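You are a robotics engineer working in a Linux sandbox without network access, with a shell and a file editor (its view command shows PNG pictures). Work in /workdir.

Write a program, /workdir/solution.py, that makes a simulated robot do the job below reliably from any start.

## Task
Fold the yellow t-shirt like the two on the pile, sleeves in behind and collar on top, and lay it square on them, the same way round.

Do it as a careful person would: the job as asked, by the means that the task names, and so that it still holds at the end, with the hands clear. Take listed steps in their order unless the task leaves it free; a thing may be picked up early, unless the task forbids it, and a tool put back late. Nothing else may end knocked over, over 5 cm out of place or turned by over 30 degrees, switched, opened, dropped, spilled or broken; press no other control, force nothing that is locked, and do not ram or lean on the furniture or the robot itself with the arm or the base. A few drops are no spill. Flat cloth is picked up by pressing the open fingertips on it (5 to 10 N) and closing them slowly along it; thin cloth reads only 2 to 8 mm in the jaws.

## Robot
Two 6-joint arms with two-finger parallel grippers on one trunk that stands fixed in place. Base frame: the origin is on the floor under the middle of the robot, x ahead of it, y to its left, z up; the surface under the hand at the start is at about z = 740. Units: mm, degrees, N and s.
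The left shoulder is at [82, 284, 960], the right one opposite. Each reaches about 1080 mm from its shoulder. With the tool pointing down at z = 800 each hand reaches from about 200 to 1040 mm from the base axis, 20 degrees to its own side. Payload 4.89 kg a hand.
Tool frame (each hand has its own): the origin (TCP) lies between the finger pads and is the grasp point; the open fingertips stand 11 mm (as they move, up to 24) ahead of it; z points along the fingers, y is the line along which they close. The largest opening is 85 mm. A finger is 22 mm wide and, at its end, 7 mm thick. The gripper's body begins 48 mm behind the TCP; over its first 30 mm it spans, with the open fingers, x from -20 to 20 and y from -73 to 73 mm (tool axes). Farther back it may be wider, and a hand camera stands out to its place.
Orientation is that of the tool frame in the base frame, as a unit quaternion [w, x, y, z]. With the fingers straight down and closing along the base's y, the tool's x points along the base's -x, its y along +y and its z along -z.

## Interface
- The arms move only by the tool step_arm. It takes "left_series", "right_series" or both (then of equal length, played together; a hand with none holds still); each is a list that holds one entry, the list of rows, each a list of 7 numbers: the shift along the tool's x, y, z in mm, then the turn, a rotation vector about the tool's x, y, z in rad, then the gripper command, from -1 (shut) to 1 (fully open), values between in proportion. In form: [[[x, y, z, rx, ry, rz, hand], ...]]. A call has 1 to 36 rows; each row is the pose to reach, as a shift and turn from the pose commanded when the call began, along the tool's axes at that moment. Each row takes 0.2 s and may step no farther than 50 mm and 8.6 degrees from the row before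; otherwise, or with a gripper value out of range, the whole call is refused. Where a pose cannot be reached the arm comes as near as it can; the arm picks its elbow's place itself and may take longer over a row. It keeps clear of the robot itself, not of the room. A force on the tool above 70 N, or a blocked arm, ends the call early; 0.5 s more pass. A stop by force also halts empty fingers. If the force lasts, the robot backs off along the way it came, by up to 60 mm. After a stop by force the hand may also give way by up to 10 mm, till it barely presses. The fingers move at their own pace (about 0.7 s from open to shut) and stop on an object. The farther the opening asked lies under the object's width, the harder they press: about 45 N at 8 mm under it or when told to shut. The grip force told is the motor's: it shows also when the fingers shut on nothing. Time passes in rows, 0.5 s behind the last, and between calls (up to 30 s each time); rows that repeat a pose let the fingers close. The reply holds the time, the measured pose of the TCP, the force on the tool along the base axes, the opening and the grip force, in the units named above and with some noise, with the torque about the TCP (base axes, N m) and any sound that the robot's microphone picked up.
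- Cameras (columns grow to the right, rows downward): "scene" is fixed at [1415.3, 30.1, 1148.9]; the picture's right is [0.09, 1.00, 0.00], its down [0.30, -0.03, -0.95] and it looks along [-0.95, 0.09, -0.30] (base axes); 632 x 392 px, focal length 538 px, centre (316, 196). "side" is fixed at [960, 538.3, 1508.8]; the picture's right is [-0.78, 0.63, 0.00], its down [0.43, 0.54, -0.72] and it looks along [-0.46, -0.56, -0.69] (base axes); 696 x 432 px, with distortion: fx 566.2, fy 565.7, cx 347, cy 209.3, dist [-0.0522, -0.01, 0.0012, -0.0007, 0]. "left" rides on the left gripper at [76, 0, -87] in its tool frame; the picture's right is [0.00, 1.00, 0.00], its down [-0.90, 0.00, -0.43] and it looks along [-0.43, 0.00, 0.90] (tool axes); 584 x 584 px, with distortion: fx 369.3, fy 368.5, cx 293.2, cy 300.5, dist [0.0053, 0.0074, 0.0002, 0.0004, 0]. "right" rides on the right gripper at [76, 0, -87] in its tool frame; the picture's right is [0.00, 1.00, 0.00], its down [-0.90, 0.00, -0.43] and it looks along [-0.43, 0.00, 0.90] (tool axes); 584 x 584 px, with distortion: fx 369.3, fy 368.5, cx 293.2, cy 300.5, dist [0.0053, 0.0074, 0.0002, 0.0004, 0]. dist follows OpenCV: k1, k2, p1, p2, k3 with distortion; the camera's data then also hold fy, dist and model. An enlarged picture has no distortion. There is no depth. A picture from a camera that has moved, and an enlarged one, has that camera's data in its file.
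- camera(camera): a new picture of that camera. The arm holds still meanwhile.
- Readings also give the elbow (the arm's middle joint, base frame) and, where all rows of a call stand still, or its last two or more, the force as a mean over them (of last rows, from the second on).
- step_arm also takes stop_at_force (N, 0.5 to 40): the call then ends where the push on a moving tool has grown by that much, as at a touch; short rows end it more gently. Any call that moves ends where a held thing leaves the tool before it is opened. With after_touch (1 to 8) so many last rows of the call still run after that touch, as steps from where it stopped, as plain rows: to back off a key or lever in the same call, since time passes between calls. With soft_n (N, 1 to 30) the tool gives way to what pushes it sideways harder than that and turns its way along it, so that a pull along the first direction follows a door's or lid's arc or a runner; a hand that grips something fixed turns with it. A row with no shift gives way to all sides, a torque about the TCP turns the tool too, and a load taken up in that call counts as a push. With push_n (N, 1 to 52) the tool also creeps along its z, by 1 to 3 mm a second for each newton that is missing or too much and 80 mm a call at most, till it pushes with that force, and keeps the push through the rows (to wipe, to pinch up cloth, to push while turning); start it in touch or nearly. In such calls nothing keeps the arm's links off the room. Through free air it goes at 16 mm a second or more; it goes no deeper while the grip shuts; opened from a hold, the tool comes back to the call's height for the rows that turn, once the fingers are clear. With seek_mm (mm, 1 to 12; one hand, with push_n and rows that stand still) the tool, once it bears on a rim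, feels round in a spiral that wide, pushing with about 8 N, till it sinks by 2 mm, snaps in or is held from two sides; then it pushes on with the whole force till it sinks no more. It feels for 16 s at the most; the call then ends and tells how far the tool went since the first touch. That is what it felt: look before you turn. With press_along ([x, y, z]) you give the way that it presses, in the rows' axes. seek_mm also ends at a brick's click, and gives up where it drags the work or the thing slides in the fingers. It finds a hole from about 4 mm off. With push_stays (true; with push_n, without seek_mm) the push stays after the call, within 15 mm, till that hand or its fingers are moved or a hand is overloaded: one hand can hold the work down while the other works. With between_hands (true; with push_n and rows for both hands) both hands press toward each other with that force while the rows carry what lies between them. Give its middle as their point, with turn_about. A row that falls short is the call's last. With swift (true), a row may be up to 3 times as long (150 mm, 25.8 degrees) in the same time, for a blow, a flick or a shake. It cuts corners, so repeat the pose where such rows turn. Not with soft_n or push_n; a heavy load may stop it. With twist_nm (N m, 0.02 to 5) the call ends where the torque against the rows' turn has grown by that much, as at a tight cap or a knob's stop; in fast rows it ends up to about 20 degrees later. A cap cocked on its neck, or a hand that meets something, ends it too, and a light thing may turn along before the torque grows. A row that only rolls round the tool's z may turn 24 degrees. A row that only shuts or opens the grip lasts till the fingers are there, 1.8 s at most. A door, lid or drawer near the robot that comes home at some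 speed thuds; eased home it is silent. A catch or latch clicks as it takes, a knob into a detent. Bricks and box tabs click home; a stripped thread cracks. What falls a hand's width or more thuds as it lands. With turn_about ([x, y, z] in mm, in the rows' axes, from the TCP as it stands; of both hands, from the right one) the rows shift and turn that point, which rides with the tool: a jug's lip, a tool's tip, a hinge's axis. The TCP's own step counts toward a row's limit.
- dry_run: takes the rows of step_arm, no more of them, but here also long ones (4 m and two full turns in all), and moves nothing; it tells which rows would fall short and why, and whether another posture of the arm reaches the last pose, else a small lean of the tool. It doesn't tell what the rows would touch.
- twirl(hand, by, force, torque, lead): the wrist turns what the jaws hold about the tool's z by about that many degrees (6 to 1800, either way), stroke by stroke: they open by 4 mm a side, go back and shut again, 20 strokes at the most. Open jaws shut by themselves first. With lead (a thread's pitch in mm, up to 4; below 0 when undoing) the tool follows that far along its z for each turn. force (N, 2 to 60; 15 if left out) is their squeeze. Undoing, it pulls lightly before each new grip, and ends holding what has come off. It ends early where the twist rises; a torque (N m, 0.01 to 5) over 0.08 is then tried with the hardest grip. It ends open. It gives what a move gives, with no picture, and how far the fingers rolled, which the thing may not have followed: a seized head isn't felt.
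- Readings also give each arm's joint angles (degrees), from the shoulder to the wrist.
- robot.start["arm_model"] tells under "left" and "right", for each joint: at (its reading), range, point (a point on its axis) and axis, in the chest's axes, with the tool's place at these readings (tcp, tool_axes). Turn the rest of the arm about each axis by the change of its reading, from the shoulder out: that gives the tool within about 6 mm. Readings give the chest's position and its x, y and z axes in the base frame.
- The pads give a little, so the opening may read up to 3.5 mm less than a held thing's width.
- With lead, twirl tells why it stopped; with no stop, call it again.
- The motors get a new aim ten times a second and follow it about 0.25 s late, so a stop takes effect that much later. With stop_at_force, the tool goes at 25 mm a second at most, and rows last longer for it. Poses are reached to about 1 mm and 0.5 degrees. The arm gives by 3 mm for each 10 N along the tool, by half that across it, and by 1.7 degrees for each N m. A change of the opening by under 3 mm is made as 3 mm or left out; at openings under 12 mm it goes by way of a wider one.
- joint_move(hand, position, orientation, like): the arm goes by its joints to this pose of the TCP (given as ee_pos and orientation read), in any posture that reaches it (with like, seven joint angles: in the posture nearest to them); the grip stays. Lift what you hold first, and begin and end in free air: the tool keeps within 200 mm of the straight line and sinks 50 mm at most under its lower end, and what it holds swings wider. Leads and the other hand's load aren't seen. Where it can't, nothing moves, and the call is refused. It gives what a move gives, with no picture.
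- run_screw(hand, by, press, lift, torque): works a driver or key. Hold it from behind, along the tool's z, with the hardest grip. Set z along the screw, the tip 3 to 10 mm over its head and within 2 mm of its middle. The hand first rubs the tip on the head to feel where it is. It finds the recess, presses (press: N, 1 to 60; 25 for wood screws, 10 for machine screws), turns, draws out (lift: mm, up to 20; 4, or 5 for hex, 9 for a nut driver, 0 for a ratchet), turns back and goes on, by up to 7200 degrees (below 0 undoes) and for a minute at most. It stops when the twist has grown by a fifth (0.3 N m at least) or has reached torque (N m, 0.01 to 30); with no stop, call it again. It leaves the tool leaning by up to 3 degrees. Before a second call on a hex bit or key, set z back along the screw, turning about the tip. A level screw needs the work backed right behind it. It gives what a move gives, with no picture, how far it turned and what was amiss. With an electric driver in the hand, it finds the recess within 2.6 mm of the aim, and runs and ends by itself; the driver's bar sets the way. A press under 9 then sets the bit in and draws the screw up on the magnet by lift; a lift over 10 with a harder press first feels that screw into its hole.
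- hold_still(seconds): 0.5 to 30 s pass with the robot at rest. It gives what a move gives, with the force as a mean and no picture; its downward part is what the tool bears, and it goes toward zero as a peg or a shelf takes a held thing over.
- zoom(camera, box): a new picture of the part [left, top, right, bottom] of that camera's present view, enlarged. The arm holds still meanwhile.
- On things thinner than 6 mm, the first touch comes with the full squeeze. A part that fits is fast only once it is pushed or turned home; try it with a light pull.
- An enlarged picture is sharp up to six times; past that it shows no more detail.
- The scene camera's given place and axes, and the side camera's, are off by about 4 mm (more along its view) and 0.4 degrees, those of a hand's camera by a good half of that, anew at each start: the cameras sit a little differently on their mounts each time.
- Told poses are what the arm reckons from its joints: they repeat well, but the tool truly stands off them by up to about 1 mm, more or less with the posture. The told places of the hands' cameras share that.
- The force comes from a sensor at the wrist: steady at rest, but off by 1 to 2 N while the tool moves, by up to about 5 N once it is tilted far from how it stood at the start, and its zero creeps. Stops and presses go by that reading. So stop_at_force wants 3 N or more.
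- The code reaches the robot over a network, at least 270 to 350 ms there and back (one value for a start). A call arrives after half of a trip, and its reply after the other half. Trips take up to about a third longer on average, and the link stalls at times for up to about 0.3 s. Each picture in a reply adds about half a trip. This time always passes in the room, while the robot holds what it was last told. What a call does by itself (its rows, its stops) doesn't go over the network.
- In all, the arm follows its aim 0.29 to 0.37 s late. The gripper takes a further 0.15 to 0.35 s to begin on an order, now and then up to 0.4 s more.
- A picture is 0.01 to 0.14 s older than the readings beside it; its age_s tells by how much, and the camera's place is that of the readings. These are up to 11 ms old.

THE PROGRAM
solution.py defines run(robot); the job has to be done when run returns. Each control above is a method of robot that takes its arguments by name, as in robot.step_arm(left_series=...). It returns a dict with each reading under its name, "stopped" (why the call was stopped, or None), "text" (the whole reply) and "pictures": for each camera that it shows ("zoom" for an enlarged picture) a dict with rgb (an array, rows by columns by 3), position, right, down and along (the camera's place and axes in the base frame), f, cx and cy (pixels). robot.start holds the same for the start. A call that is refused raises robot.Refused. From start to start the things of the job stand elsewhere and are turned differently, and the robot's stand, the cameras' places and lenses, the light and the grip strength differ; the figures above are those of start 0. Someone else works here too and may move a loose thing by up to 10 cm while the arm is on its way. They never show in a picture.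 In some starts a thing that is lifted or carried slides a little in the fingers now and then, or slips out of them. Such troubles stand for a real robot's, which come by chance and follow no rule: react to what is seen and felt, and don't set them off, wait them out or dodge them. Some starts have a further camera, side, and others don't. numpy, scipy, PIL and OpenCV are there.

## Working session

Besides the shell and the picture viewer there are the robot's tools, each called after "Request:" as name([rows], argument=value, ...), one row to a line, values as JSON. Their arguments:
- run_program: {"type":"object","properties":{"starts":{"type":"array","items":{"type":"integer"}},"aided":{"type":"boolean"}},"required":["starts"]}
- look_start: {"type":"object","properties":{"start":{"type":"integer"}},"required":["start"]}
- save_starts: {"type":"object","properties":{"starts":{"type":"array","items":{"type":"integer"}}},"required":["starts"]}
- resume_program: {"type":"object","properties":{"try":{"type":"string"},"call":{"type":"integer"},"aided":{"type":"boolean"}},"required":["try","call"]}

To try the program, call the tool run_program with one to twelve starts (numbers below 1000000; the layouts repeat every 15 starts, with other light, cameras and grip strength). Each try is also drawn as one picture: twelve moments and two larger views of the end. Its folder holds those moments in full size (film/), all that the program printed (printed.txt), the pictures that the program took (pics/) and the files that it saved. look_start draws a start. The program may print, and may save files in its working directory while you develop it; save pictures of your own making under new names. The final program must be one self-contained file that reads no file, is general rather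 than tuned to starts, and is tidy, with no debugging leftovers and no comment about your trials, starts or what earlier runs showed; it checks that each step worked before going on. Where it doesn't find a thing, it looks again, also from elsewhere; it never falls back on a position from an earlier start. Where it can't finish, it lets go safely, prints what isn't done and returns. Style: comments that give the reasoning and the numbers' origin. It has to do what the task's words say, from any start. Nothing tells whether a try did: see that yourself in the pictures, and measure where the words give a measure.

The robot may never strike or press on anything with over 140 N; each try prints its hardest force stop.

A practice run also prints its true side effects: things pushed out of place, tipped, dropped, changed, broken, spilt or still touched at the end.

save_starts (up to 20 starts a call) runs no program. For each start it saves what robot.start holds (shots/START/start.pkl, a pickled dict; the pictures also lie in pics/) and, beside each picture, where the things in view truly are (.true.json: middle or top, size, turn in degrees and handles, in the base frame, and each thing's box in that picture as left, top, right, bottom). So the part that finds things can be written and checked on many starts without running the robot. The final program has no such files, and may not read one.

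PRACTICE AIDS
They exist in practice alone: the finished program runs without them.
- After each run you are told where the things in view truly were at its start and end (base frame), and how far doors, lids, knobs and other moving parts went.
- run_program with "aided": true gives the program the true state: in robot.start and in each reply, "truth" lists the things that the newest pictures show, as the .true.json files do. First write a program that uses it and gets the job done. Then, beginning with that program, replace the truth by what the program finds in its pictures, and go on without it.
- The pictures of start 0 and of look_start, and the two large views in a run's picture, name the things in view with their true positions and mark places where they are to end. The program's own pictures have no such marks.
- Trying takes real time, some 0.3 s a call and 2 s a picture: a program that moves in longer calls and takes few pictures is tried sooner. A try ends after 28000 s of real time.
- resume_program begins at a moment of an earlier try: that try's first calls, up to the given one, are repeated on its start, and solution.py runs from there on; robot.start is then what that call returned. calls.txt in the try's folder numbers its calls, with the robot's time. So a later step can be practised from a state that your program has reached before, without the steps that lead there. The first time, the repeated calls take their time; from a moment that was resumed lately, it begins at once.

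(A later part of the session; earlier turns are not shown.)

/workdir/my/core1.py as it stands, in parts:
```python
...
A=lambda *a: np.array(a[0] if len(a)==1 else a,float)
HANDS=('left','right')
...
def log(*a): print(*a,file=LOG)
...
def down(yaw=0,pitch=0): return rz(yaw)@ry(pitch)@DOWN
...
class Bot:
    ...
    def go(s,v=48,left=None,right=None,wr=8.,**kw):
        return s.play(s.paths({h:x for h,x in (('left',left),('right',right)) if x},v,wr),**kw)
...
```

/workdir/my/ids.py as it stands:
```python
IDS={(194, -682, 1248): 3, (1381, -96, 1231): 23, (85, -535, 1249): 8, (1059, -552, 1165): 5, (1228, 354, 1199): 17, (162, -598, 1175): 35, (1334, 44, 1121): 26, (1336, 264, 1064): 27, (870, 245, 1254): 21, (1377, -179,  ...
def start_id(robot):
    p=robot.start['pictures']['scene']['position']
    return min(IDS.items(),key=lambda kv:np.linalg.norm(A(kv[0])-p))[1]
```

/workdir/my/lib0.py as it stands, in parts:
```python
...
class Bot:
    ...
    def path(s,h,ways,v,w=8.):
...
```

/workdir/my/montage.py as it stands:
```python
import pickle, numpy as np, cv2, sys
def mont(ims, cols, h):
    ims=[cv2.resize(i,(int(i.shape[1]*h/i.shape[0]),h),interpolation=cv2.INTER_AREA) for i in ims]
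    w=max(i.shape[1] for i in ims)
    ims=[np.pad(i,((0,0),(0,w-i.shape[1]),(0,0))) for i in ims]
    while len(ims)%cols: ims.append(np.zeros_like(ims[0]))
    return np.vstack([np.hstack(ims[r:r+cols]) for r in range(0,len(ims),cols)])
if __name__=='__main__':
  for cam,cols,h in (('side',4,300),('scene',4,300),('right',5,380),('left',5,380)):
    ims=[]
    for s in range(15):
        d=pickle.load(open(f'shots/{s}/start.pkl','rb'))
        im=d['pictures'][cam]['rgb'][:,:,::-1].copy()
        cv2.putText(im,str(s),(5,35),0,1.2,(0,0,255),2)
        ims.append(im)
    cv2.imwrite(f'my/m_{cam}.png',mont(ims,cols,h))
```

View /workdir/my/v.png

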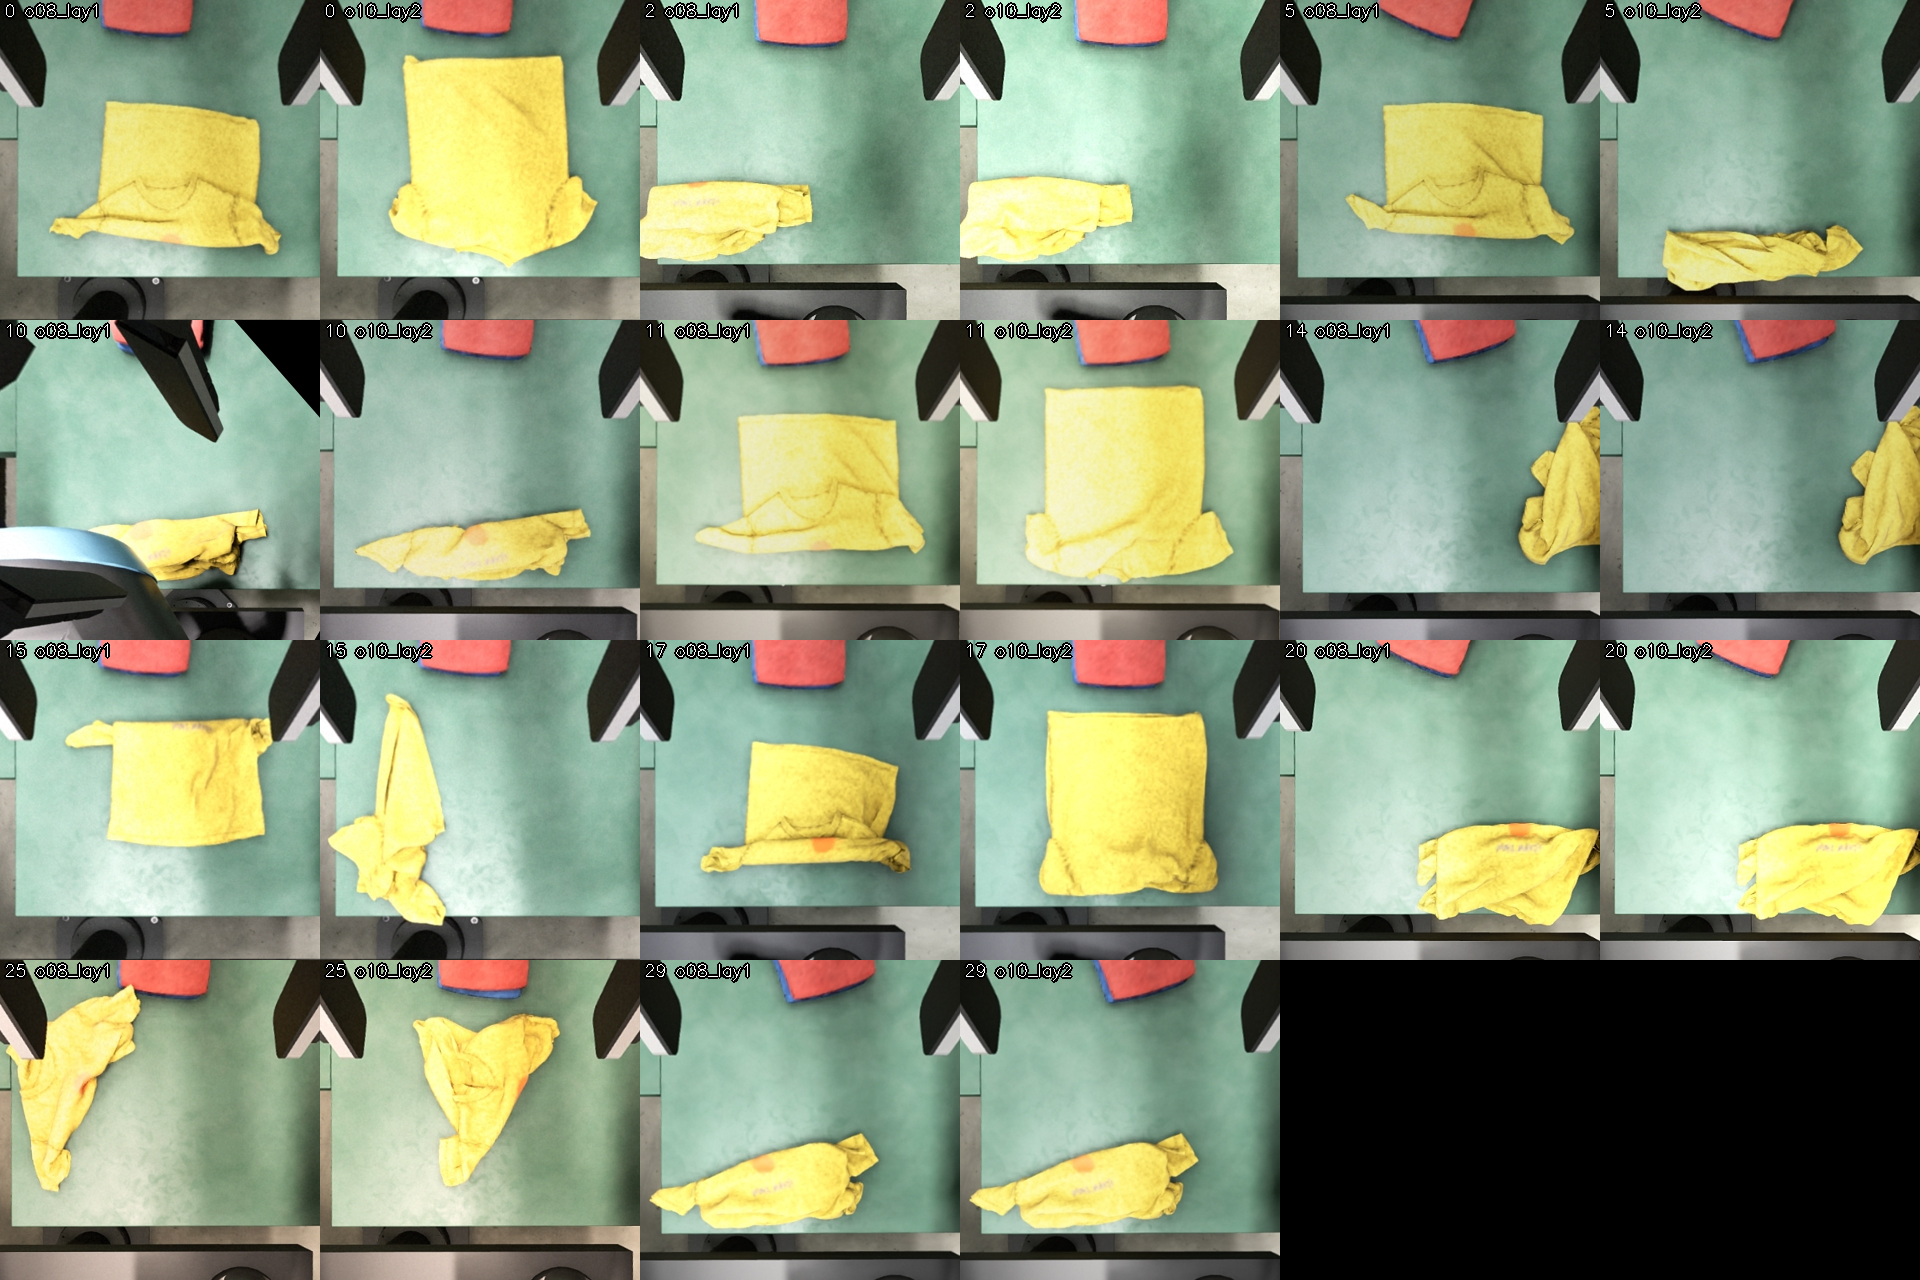

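```bash
cd /workdir; cat > my/lg.py <<'E'
import sys,re
run=sys.argv[1]; t0=float(sys.argv[3]) if len(sys.argv)>3 else 0; t1=float(sys.argv[4]) if len(sys.argv)>4 else 1e9
for s in sys.argv[2].split(','):
    print('==',s); t=0
    for l in open(f'/workdir/runs/{run}_start{s}/log.txt'):
        m=re.match(r't=([\d.]+)',l)
        if m: t=float(m.group(1))
        if t<t0 or t>t1: continue
        l=re.sub(r'-?\d+\.\d+',lambda m:(str(round(float(m.group()))) if abs(float(m.group()))>20 else m.group()),l)
        l=l.replace(', ',',').replace('the force on the tool','F').replace("'",'').replace('stopped in row','STOP')
        print(l.rstrip()[:230])
E
python3 my/lg.py 005 2,14,25,5 15 46; python3 my/lg.py 005 15 30 50
```

```text
== 2
t=20 real=172 rows=18 | l [621,1.8,766] err [-0.7,0.5,2.6] F=[-0.4,1.0,5.2] w=4.8 | r [729,-161,766] err [0.6,0.1,3.1] F=[0.2,-0.4,6.9] w=6.0
t=26 real=155 rows=21 | l [246,-168,1091] err [10.9,-2.6,0.9] F=[0.0,-0.3,-0.1] w=4.4 | r [257,-550,1091] err [22,5.1,0.6] F=[-0.2,0.2,-0.6] w=4.8
t=28 real=23 rows=10 | l [244,-159,1090] err [9.2,-79,0.5] F=[-0.1,-1.7,0.2] w=4.4 | r [256,-551,1090] err [21,89,0.0] F=[0.0,0.8,-1.1] w=4.8
pic scene hang {own_corners: [[254,-269,814],[244,-542,877],[247,-568,1072],[233,-142,1069]],neck: [275,-376,986],top_z: 1111,lies_open: 0.15}
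t=29 real=19 rows=16 | l [245,-159,1087] err [-275,-2.0,227] F=[-0.2,-1.2,0.2] w=4.4 | r [259,-552,1064] err [-261,11.8,204] F=[-0.3,0.4,-0.3] w=4.8
t=33 real=46 rows=14 | l [331,480,1148] err [0.9,-0.5,-2.1] F=[0.1,-0.7,0.4] w=85 | r [353,-361,1270] err [0.2,-0.9,0.2] F=[-0.9,0.1,-0.7] w=85
pic right lay1 {own_corners: [[251,-90,687],[266,-284,747],[295,-370,746],[309,-53,599]],neck: [292,-136,746],top_z: 791,lies_open: 0.31}
t=38 real=8 rows=25 | l [260,-103,774] err [-0.4,2.4,10.8] F=[0.0,-0.2,2.0] w=36 | r [273,-266,804] err [-0.1,0.9,41] F=[-0.4,-0.6,-0.3] w=36
t=41 real=22 rows=12 | l [235,-276,1169] err [0.2,0.1,-0.7] F=[0.3,0.0,0.1] w=0.0 | r [236,-444,1170] err [1.1,-0.8,-0.1] F=[-1.1,-0.6,-0.2] w=0.0
t=44 real=5 rows=4 | l [236,-236,1169] err [0.9,0.1,-0.9] F=[-0.1,-0.7,0.3] w=0.0 | r [236,-485,1170] err [1.0,-1.2,-0.1] F=[-0.7,0.3,0.1] w=0.0
pic scene hang2 {own_corners: [[255,-79,681],[266,-284,747],[295,-370,746],[326,-53,599]],neck: [294,-141,742],top_z: 787,lies_open: 0.32}
== 14
t=25 real=331 rows=26 | l [707,156,767] err [0.5,-0.8,3.8] F=[1.4,-0.7,8.4] w=1.5 | r [779,-34,771] err [1.6,0.3,7.6] F=[1.8,0.5,11.3] w=8.8
t=28 real=85 rows=27 | l [672,124,1036] err [447,179,-54] F=[0.3,0.3,-0.1] w=0.0 | r [737,-79,1033] err [512,366,-57] F=[0.1,0.4,0.1] w=8.0 STOP 9 (left hand): the held thing left the tool; the comman
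t=44 real=133 rows=36 | l [440,76,1063] err [0.7,0.7,-1.0] F=[0.2,0.0,0.1] w=0.0 | r [470,-314,1061] err [0.1,0.1,-1.4] F=[0.4,0.2,-0.1] w=8.0
== 25
t=23 real=238 rows=26 | l [662,104,768] err [1.0,-0.0,4.2] F=[0.9,0.0,8.6] w=3.5 | r [764,-58,770] err [2.1,0.6,7.1] F=[1.1,1.1,12.0] w=8.8
t=29 real=122 rows=23 | l [636,-76,1089] err [-0.3,-1.0,-0.8] F=[0.1,-5.2,-0.5] w=3.5 | r [639,-464,1086] err [2.8,1.2,-4.3] F=[0.4,5.2,-1.3] w=8.0
t=30 real=36 rows=9 | l [635,-67,1089] err [-0.9,-77,-0.9] F=[0.0,0.3,-0.4] w=3.1 | r [639,-474,1086] err [2.8,76,-3.6] F=[0.0,-0.6,-0.7] w=5.2 STOP 3 (left hand): F changed by as much
pic scene hang {own_corners: [[619,-13.0,758],[605,-210,744],[648,-238,753],[636,-67,1062]],neck: [667,-41,833],top_z: 1085,lies_open: 0.17}
t=35 real=44 rows=18 | l [292,-70,772] err [1.7,-10.1,-88] F=[0.6,-0.4,1.0] w=3.1 | r [321,-471,792] err [31,9.7,-68] F=[0.0,-0.4,-0.6] w=0.0
t=38 real=16 rows=14 | l [330,477,1153] err [-0.3,-2.7,3.0] F=[0.1,-0.4,-0.1] w=85 | r [356,-271,1271] err [-1.5,-1.2,0.9] F=[0.2,-0.5,-1.1] w=85
pic right lay1 {own_corners: [[564,18.0,742],[614,-196,742],[660,-209,758],[285,-51,741]],neck: [513,-27,767],top_z: 794,lies_open: 0.36}
== 5
t=21 real=184 rows=18 | l [628,109,766] err [0.8,-0.4,3.2] F=[-0.8,2.3,9.9] w=8.8 | r [733,-52,767] err [-0.1,0.6,3.3] F=[0.7,0.8,7.1] w=6.4
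t=26 real=113 rows=15 | l [661,-65,1090] err [0.4,0.1,0.4] F=[0.2,-1.1,0.3] w=4.8 | r [661,-454,1090] err [0.3,0.6,0.0] F=[0.1,1.1,-0.3] w=5.2
t=28 real=37 rows=9 | l [661,-55,1090] err [-0.4,-75,0.0] F=[-0.2,-2.5,0.0] w=4.8 | r [662,-463,1090] err [0.8,77,-0.3] F=[0.1,2.1,-0.2] w=5.2 STOP 2 (right hand): F changed by as muc
pic scene hang {own_corners: [[683,-180,821],[673,-453,875],[654,-479,1071],[648,-38,1068]],neck: [686,-279,991],top_z: 1110,lies_open: 0.15}
t=32 real=69 rows=18 | l [321,-58,790] err [31,-8.9,-70] F=[0.0,-2.3,0.4] w=4.8 | r [323,-462,791] err [33,9.5,-69] F=[0.6,1.5,0.4] w=5.2
t=36 real=35 rows=14 | l [331,478,1152] err [1.0,-1.7,1.5] F=[-0.1,-0.2,-0.3] w=85 | r [370,-260,1270] err [-0.2,0.5,0.0] F=[-0.3,-0.1,0.3] w=85
pic right lay1 {own_corners: [[541,-146,750],[518,-460,743],[310,-480,747],[352,-72,743]],neck: [398,-285,746],top_z: 775,lies_open: 0.59}
== 15
t=31 real=46 rows=9 | l [276,3.3,1090] err [0.6,-67,0.1] F=[0.1,-4.1,-0.6] w=2.3 | r [276,-423,1089] err [1.1,67,-1.4] F=[-0.1,4.3,-0.2] w=6.7 STOP 3 (left hand): F changed by as much
pic scene hang {own_corners: [[241,-131,827],[243,-397,871],[271,-402,1060],[273,3.0,1068]],neck: [237,-238,994],top_z: 1085,lies_open: 0.17}
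t=36 real=80 rows=17 | l [619,11.9,860] err [0.2,1.9,0.3] F=[-0.4,-0.2,-0.3] w=40 | r [618,-433,860] err [-1.2,-3.0,0.5] F=[0.3,0.1,-0.9] w=41
t=40 real=3 rows=13 | l [330,480,1151] err [-0.5,-0.4,0.8] F=[-0.2,-0.4,0.0] w=85 | r [424,-209,1270] err [1.7,0.8,0.4] F=[0.3,-0.1,-0.5] w=85
pic right lay1 {own_corners: [[406,-107,749],[414,-418,752],[611,-394,756],[610,-31,749]],neck: [553,-254,742],top_z: 781,lies_open: 0.52}
```

```bash
cd /workdir; python3 -c "
import cv2,numpy as np,glob,sys
sys.path.insert(0,'my')
from montage import mont
ims=[cv2.imread(f'runs/005_start{s}/pics/030_zoom.png') for s in (0,11,17)]
ims+=[cv2.imread(f) for s in (0,11,17) for f in sorted(glob.glob(f'runs/005_start{s}/pics/*scene.png'))[-1:]]
ims+=[cv2.imread(f) for f in sorted(glob.glob('runs/005_start6/pics/*right.png'))[1:]]
cv2.imwrite('my/v.png',mont(ims,3,400))
"
```

```text
[ WARN:0@0.022] global loadsave.cpp:275 findDecoder imread_('runs/005_start11/pics/030_zoom.png'): can't open/read file: check file path/integrity
[ WARN:0@0.022] global loadsave.cpp:275 findDecoder imread_('runs/005_start17/pics/030_zoom.png'): can't open/read file: check file path/integrity
Traceback (most recent call last):
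  File "<string>", line 8, in <module>
    cv2.imwrite('my/v.png',mont(ims,3,400))
                           ~~~~^^^^^^^^^^^
  File "/workdir/my/montage.py", line 3, in mont
    ims=[cv2.resize(i,(int(i.shape[1]*h/i.shape[0]),h),interpolation=cv2.INTER_AREA) for i in ims]
                           ^^^^^^^
AttributeError: 'NoneType' object has no attribute 'shape'
```

View /workdir/my/v.png

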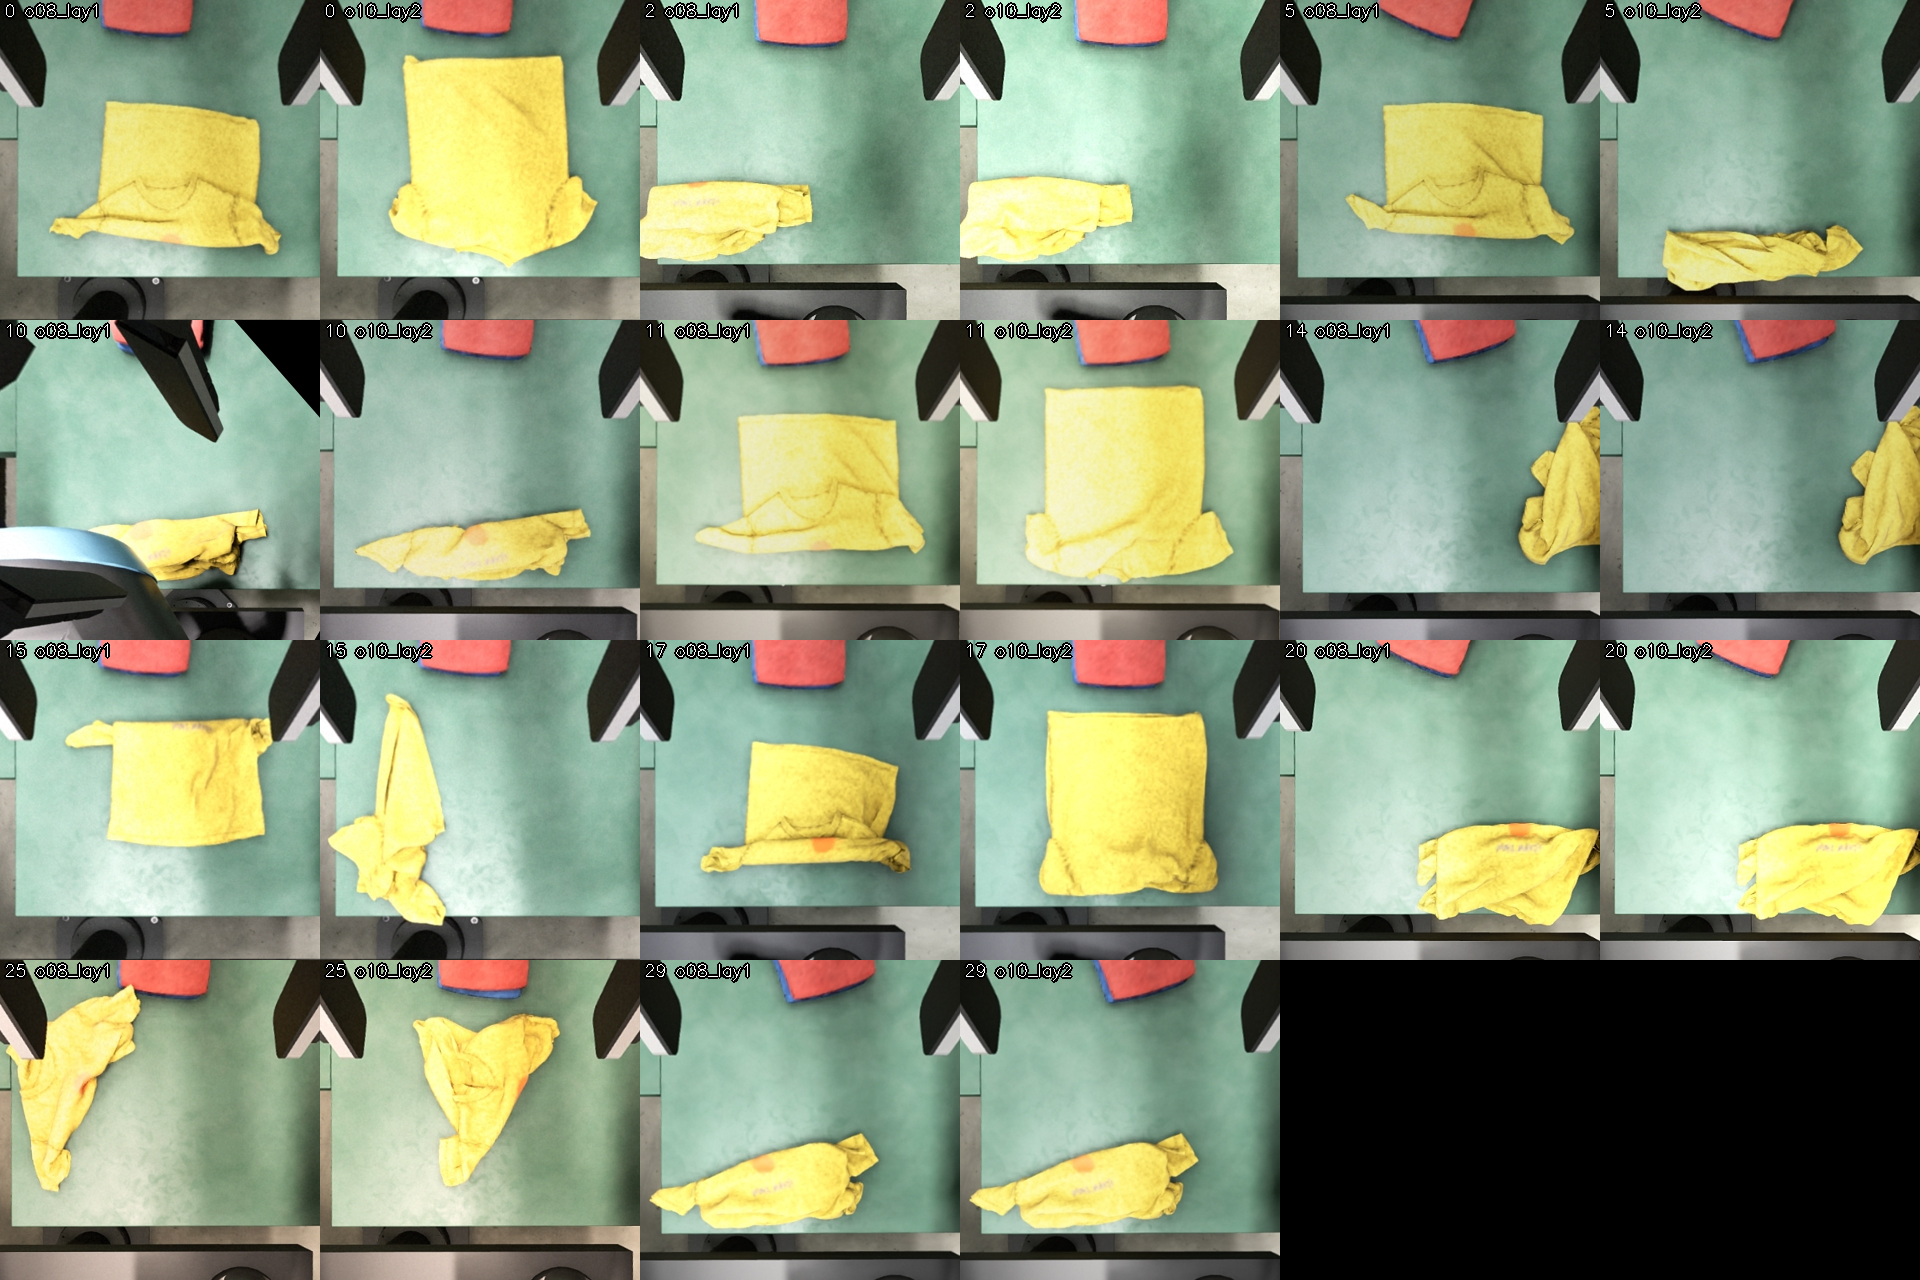

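```bash
cd /workdir; rm -f my/v.png; python3 -c "
import cv2,numpy as np,glob,sys
sys.path.insert(0,'my')
from montage import mont
ims=[cv2.imread(glob.glob(f'runs/005_start{s}/pics/*zoom.png')[0]) for s in (0,11,17)]
ims+=[cv2.imread(f) for f in sorted(glob.glob('runs/005_start6/pics/*right.png'))[1:]]
ims+=[cv2.imread(f) for f in sorted(glob.glob('runs/005_start6/pics/*left.png'))[2:]]
cv2.imwrite('my/v.png',mont(ims,4,480))
"
```

```text
(no output)
```

View /workdir/my/v.png

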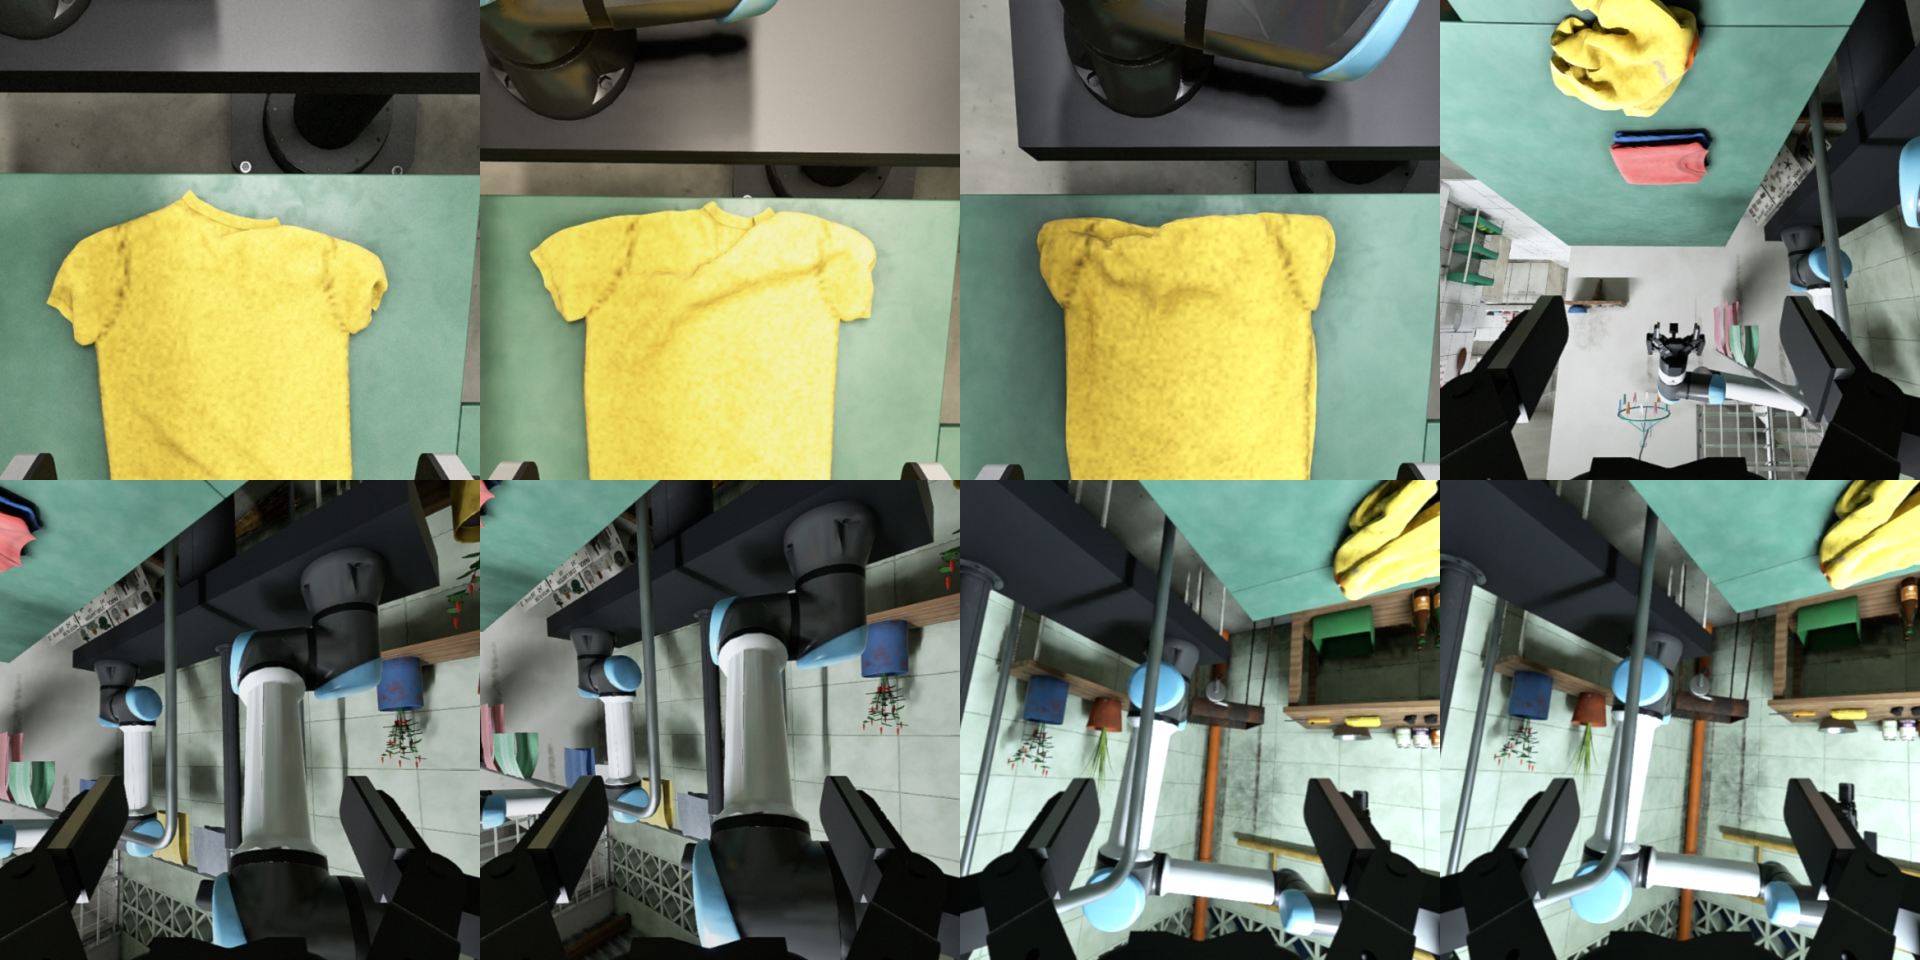

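```bash
cd /workdir; cat > my/e4.py <<'E'
def rows_for(b,h,poses,w):
    p0,R0=b.cmd[h]
    return [[[*map(float,R0.T@(p-p0)),*map(float,Rot.from_matrix(R0.T@R).as_rotvec()),float(w/42.5-1)] for p,R in poses]]
def run(robot):
    b=Bot(robot); sid=start_id(robot); rng=np.random.default_rng(sid); out=[]
    b.go(left=[(A(520,330,1000),down(0),40)],right=[(A(520,-420,1000),down(0),40)])
    t0=time.time()
    for k in range(260):
        try:
            if sid in(0,2,5):
                h='right'; phi=np.radians(rng.uniform(-60,75)); z=rng.choice([765,765,850,1000,1170]); yaw=rng.uniform(-130,130)
                td=rng.uniform(0,2*np.pi); ta=rng.uniform(0,40)
                R=Rot.from_rotvec(np.radians(ta)*A(np.cos(td),np.sin(td),0)).as_matrix()@down(yaw)
                poses=[(A(60+r*np.cos(phi),-420+r*np.sin(phi),z),R) for r in np.arange(480,55,-12.5)]
                r=robot.dry_run(right_series=rows_for(b,h,poses,40)); out.append(({'right':poses},r['text']))
            else:
                c=A(rng.uniform(330,750),rng.uniform(-400,100),rng.choice([765,850,1100])); ang=np.radians(rng.uniform(-90,90)); e=A(np.sin(ang),np.cos(ang),0)
                ps={}
                for h,sg in(('left',1),('right',-1)):
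                    td=rng.uniform(0,2*np.pi); ta=rng.uniform(0,25)
                    R=Rot.from_rotvec(np.radians(ta)*A(np.cos(td),np.sin(td),0)).as_matrix()@down(rng.uniform(-100,100))
                    ps[h]=[(c+sg*e*d/2,R) for d in np.arange(480,55,-12.5)]
                r=robot.dry_run(**{h+'_series':rows_for(b,h,ps[h],40) for h in HANDS}); out.append((ps,r['text']))
        except robot.Refused as ex: log('refused',ex)
        if time.time()-t0>200: break
    pickle.dump(out,open('dry.pkl','wb'))
E
cat my/core1.py my/ids.py my/e4.py > solution.py
```

```text
(no output)
```

Request:
run_program(starts=[0,2,10,11])

```text
start 0: the program ran to its end; ended at 63 s after 184 calls; force stops 0; side effects: none; picture: runs/006_start0/film.png
truly, at the start (base frame, mm): yellow t-shirt middle [801.0, 66.0, 762.0], its own corners (two of the hem, then the upper outer ends) [[767.0, 85.0, 742.0], [749.0, 69.0, 742.0], [782.0, -23.0, 741.0], [730.0, 183.0, 743.0]], the middle of its top edge [817.0, 114.0, 741.0], 27% lying open; folded red t-shirt middle [839.0, -186.0, 771.0], turned -93.0 degrees; folded blue t-shirt middle [849.0, -187.0, 750.0], turned -96.0 degrees
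truly, at the end (base frame, mm): yellow t-shirt middle [801.0, 66.0, 762.0], its own corners (two of the hem, then the upper outer ends) [[767.0, 85.0, 742.0], [749.0, 69.0, 742.0], [782.0, -23.0, 741.0], [730.0, 183.0, 743.0]], the middle of its top edge [817.0, 114.0, 741.0], 27% lying open

start 2: the program ran to its end; ended at 62 s after 188 calls; force stops 0; side effects: none; picture: runs/006_start2/film.png
truly, at the start (base frame, mm): yellow t-shirt middle [703.0, -82.0, 762.0], its own corners (two of the hem, then the upper outer ends) [[664.0, -74.0, 742.0], [652.0, -95.0, 741.0], [710.0, -173.0, 741.0], [601.0, 9.0, 743.0]], the middle of its top edge [704.0, -32.0, 741.0], 27% lying open; folded red t-shirt middle [740.0, -361.0, 771.0], turned -90.0 degrees; folded blue t-shirt middle [750.0, -358.0, 750.0], turned -92.0 degrees
truly, at the end (base frame, mm): yellow t-shirt middle [703.0, -82.0, 762.0], its own corners (two of the hem, then the upper outer ends) [[664.0, -74.0, 742.0], [652.0, -95.0, 741.0], [710.0, -173.0, 741.0], [601.0, 9.0, 743.0]], the middle of its top edge [704.0, -32.0, 741.0], 27% lying open; folded red t-shirt middle [740.0, -361.0, 771.0], turned -90.0 degrees; folded blue t-shirt middle [750.0, -358.0, 750.0], turned -92.0 degrees

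start 10: the program ran to its end; ended at 56 s after 162 calls; force stops 0; side effects: none; picture: runs/006_start10/film.png
truly, at the start (base frame, mm): yellow t-shirt middle [743.0, 20.0, 766.0], its own corners (two of the hem, then the upper outer ends) [[707.0, 34.0, 742.0], [694.0, 14.0, 742.0], [750.0, -66.0, 741.0], [648.0, 110.0, 741.0]], the middle of its top edge [748.0, 75.0, 741.0], 24% lying open; folded red t-shirt middle [766.0, -286.0, 771.0], turned -95.0 degrees; folded blue t-shirt middle [776.0, -287.0, 750.0], turned -97.0 degrees
truly, at the end (base frame, mm): yellow t-shirt middle [743.0, 20.0, 766.0], its own corners (two of the hem, then the upper outer ends) [[707.0, 34.0, 742.0], [694.0, 14.0, 742.0], [750.0, -66.0, 741.0], [648.0, 110.0, 741.0]], the middle of its top edge [748.0, 75.0, 741.0], 24% lying open; folded red t-shirt middle [766.0, -286.0, 771.0], turned -95.0 degrees; folded blue t-shirt middle [776.0, -287.0, 750.0], turned -97.0 degrees

start 11: the program ran to its end; ended at 63 s after 160 calls; force stops 0; side effects: none; picture: runs/006_start11/film.png
truly, at the start (base frame, mm): yellow t-shirt middle [736.0, 29.0, 766.0], its own corners (two of the hem, then the upper outer ends) [[699.0, 38.0, 742.0], [688.0, 17.0, 742.0], [753.0, -56.0, 741.0], [631.0, 106.0, 741.0]], the middle of its top edge [735.0, 83.0, 741.0], 24% lying open; folded red t-shirt middle [746.0, -256.0, 771.0], turned -82.0 degrees; folded blue t-shirt middle [757.0, -245.0, 750.0], turned -84.0 degrees
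truly, at the end (base frame, mm): yellow t-shirt middle [736.0, 29.0, 766.0], its own corners (two of the hem, then the upper outer ends) [[699.0, 38.0, 742.0], [688.0, 17.0, 742.0], [753.0, -56.0, 741.0], [631.0, 106.0, 741.0]], the middle of its top edge [735.0, 83.0, 741.0], 24% lying open; folded red t-shirt middle [746.0, -256.0, 771.0], turned -82.0 degrees; folded blue t-shirt middle [757.0, -245.0, 750.0], turned -84.0 degrees
```

```bash
cd /workdir; python3 -c "
import pickle,glob,re,collections
for d in sorted(glob.glob('runs/006*')):
    o=pickle.load(open(d+'/dry.pkl','rb')); print(d,len(o)); print(open(d+'/log.txt').read()[-200:])
    for x in o[:3]: print('  ',x[1][:500])
    c=collections.Counter(re.sub(r'[\d.]+','N',m) for x in o for m in re.findall(r'\(row \d+: ([^;]*);',x[1])); print(c)
"
```

```text
runs/006_start0 183
t=1.9 real=3 rows=5 | l [520.0, 330.1, 1000.2] err [0.0, 0.1, 0.2] F=[0.0, 0.0, 0.2] w=40.3 | r [519.5, -420.4, 1000.0] err [-0.5, -0.4, 0.0] F=[-0.1, -0.2, -0.4] w=39.9 

   right hand would fall short: row 20, 21, 22, 23, 24, 25, 26, 27, 28, 29, 30, 31, 32, 33, 34 (row 20: the arm would meet the robot's body; short by 9.0 mm and 0.0 degrees; no clear posture reaches the last pose from here)
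   right hand would fall short: row 12, 13, 14, 15, 16, 17, 18, 19, 20, 21, 22, 23, 24, 25, 26, 27, 28, 29, 30, 31, 32, 33, 34 (row 12: the arm would meet the robot's body; short by 12.0 mm and 0.0 degrees; no clear posture reaches the last pose from here)
   right hand would fall short: row 1, 2, 3, 4, 5, 6, 9, 10, 11, 12, 13, 14, 15, 16, 17, 18, 19, 20, 21, 22, 23, 24, 25, 26, 27, 28, 29, 30, 31, 32, 33, 34 (row 1: joint 6 at its end (1 is at the shoulder); short by 11.0 mm and 3.0 degrees; no clear posture reaches the last pose from here)
Counter({"the arm would meet the robot's body": 146, "the arm can't take that pose from this posture": 17, 'joint N at its end (N is at the shoulder)': 10})
runs/006_start10 161
t=1.6 real=3 rows=4 | l [519.5, 330.0, 1000.1] err [-0.5, 0.0, 0.1] F=[0.1, 0.1, -0.3] w=40.0 | r [519.9, -419.9, 999.5] err [-0.1, 0.1, -0.5] F=[0.5, -0.2, 0.4] w=40.0 

   left hand would fall short: row 18, 19, 20, 21, 22, 23, 24, 25, 26, 27, 28, 29, 30, 31, 32, 33, 34 (row 18: joint 3 at its end (1 is at the shoulder); short by 8.0 mm and 0.0 degrees; no clear posture reaches the last pose from here)
right hand would fall short: row 1, 3, 4, 5, 6 (row 1: joint 3 at its end (1 is at the shoulder); short by 6.0 mm and 1.0 degrees; another posture of the arm reaches the last pose)
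   every row is in reach
   left hand would fall short: row 28, 29, 30, 31, 32, 33, 34 (row 28: joint 3 at its end (1 is at the shoulder); short by 8.0 mm and 0.0 degrees; no clear posture reaches the last pose from here; it does with the tool turned by [-17.0, -24.0, -6.0] degrees about the base axes)
Counter({'the arm would meet the other arm': 52, 'joint N at its end (N is at the shoulder)': 36, "the arm would meet the robot's body": 18})
runs/006_start11 159
t=2.0 real=4 rows=6 | l [520.3, 330.1, 999.8] err [0.3, 0.1, -0.2] F=[-0.6, 0.1, -0.1] w=40.1 | r [519.4, -420.1, 999.2] err [-0.6, -0.1, -0.8] F=[0.5, 0.2, 0.0] w=40.1 

   left hand would fall short: row 23 (row 23: the arm would meet the other arm; short by 5.0 mm and 0.0 degrees; another posture of the arm reaches the last pose)
   every row is in reach
   every row is in reach
Counter({'the arm would meet the other arm': 53, 'joint N at its end (N is at the shoulder)': 28, "the arm would meet the robot's body": 13})
runs/006_start2 187
t=1.6 real=2 rows=4 | l [520.3, 330.0, 1000.5] err [0.3, 0.0, 0.5] F=[-0.2, 0.0, 0.8] w=40.0 | r [520.3, -419.8, 999.9] err [0.3, 0.2, -0.1] F=[-0.1, -0.3, -0.4] w=40.4 

   right hand would fall short: row 26, 27, 28, 29, 30, 31, 32, 33, 34 (row 26: the arm would meet the robot's body; short by 9.0 mm and 0.0 degrees; no clear posture reaches the last pose from here)
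   right hand would fall short: row 17, 18, 19, 20, 21, 22, 23, 24, 25, 26, 27, 28, 29, 30, 31, 32, 33, 34 (row 17: the arm would meet the robot's body; short by 6.0 mm and 0.0 degrees; no clear posture reaches the last pose from here)
   right hand would fall short: row 26, 27, 28, 29, 30, 31, 32, 33, 34 (row 26: the arm would meet the robot's body; short by 11.0 mm and 0.0 degrees; no clear posture reaches the last pose from here)
Counter({"the arm would meet the robot's body": 162, 'joint N at its end (N is at the shoulder)': 9, "the arm can't take that pose from this posture": 9})
```

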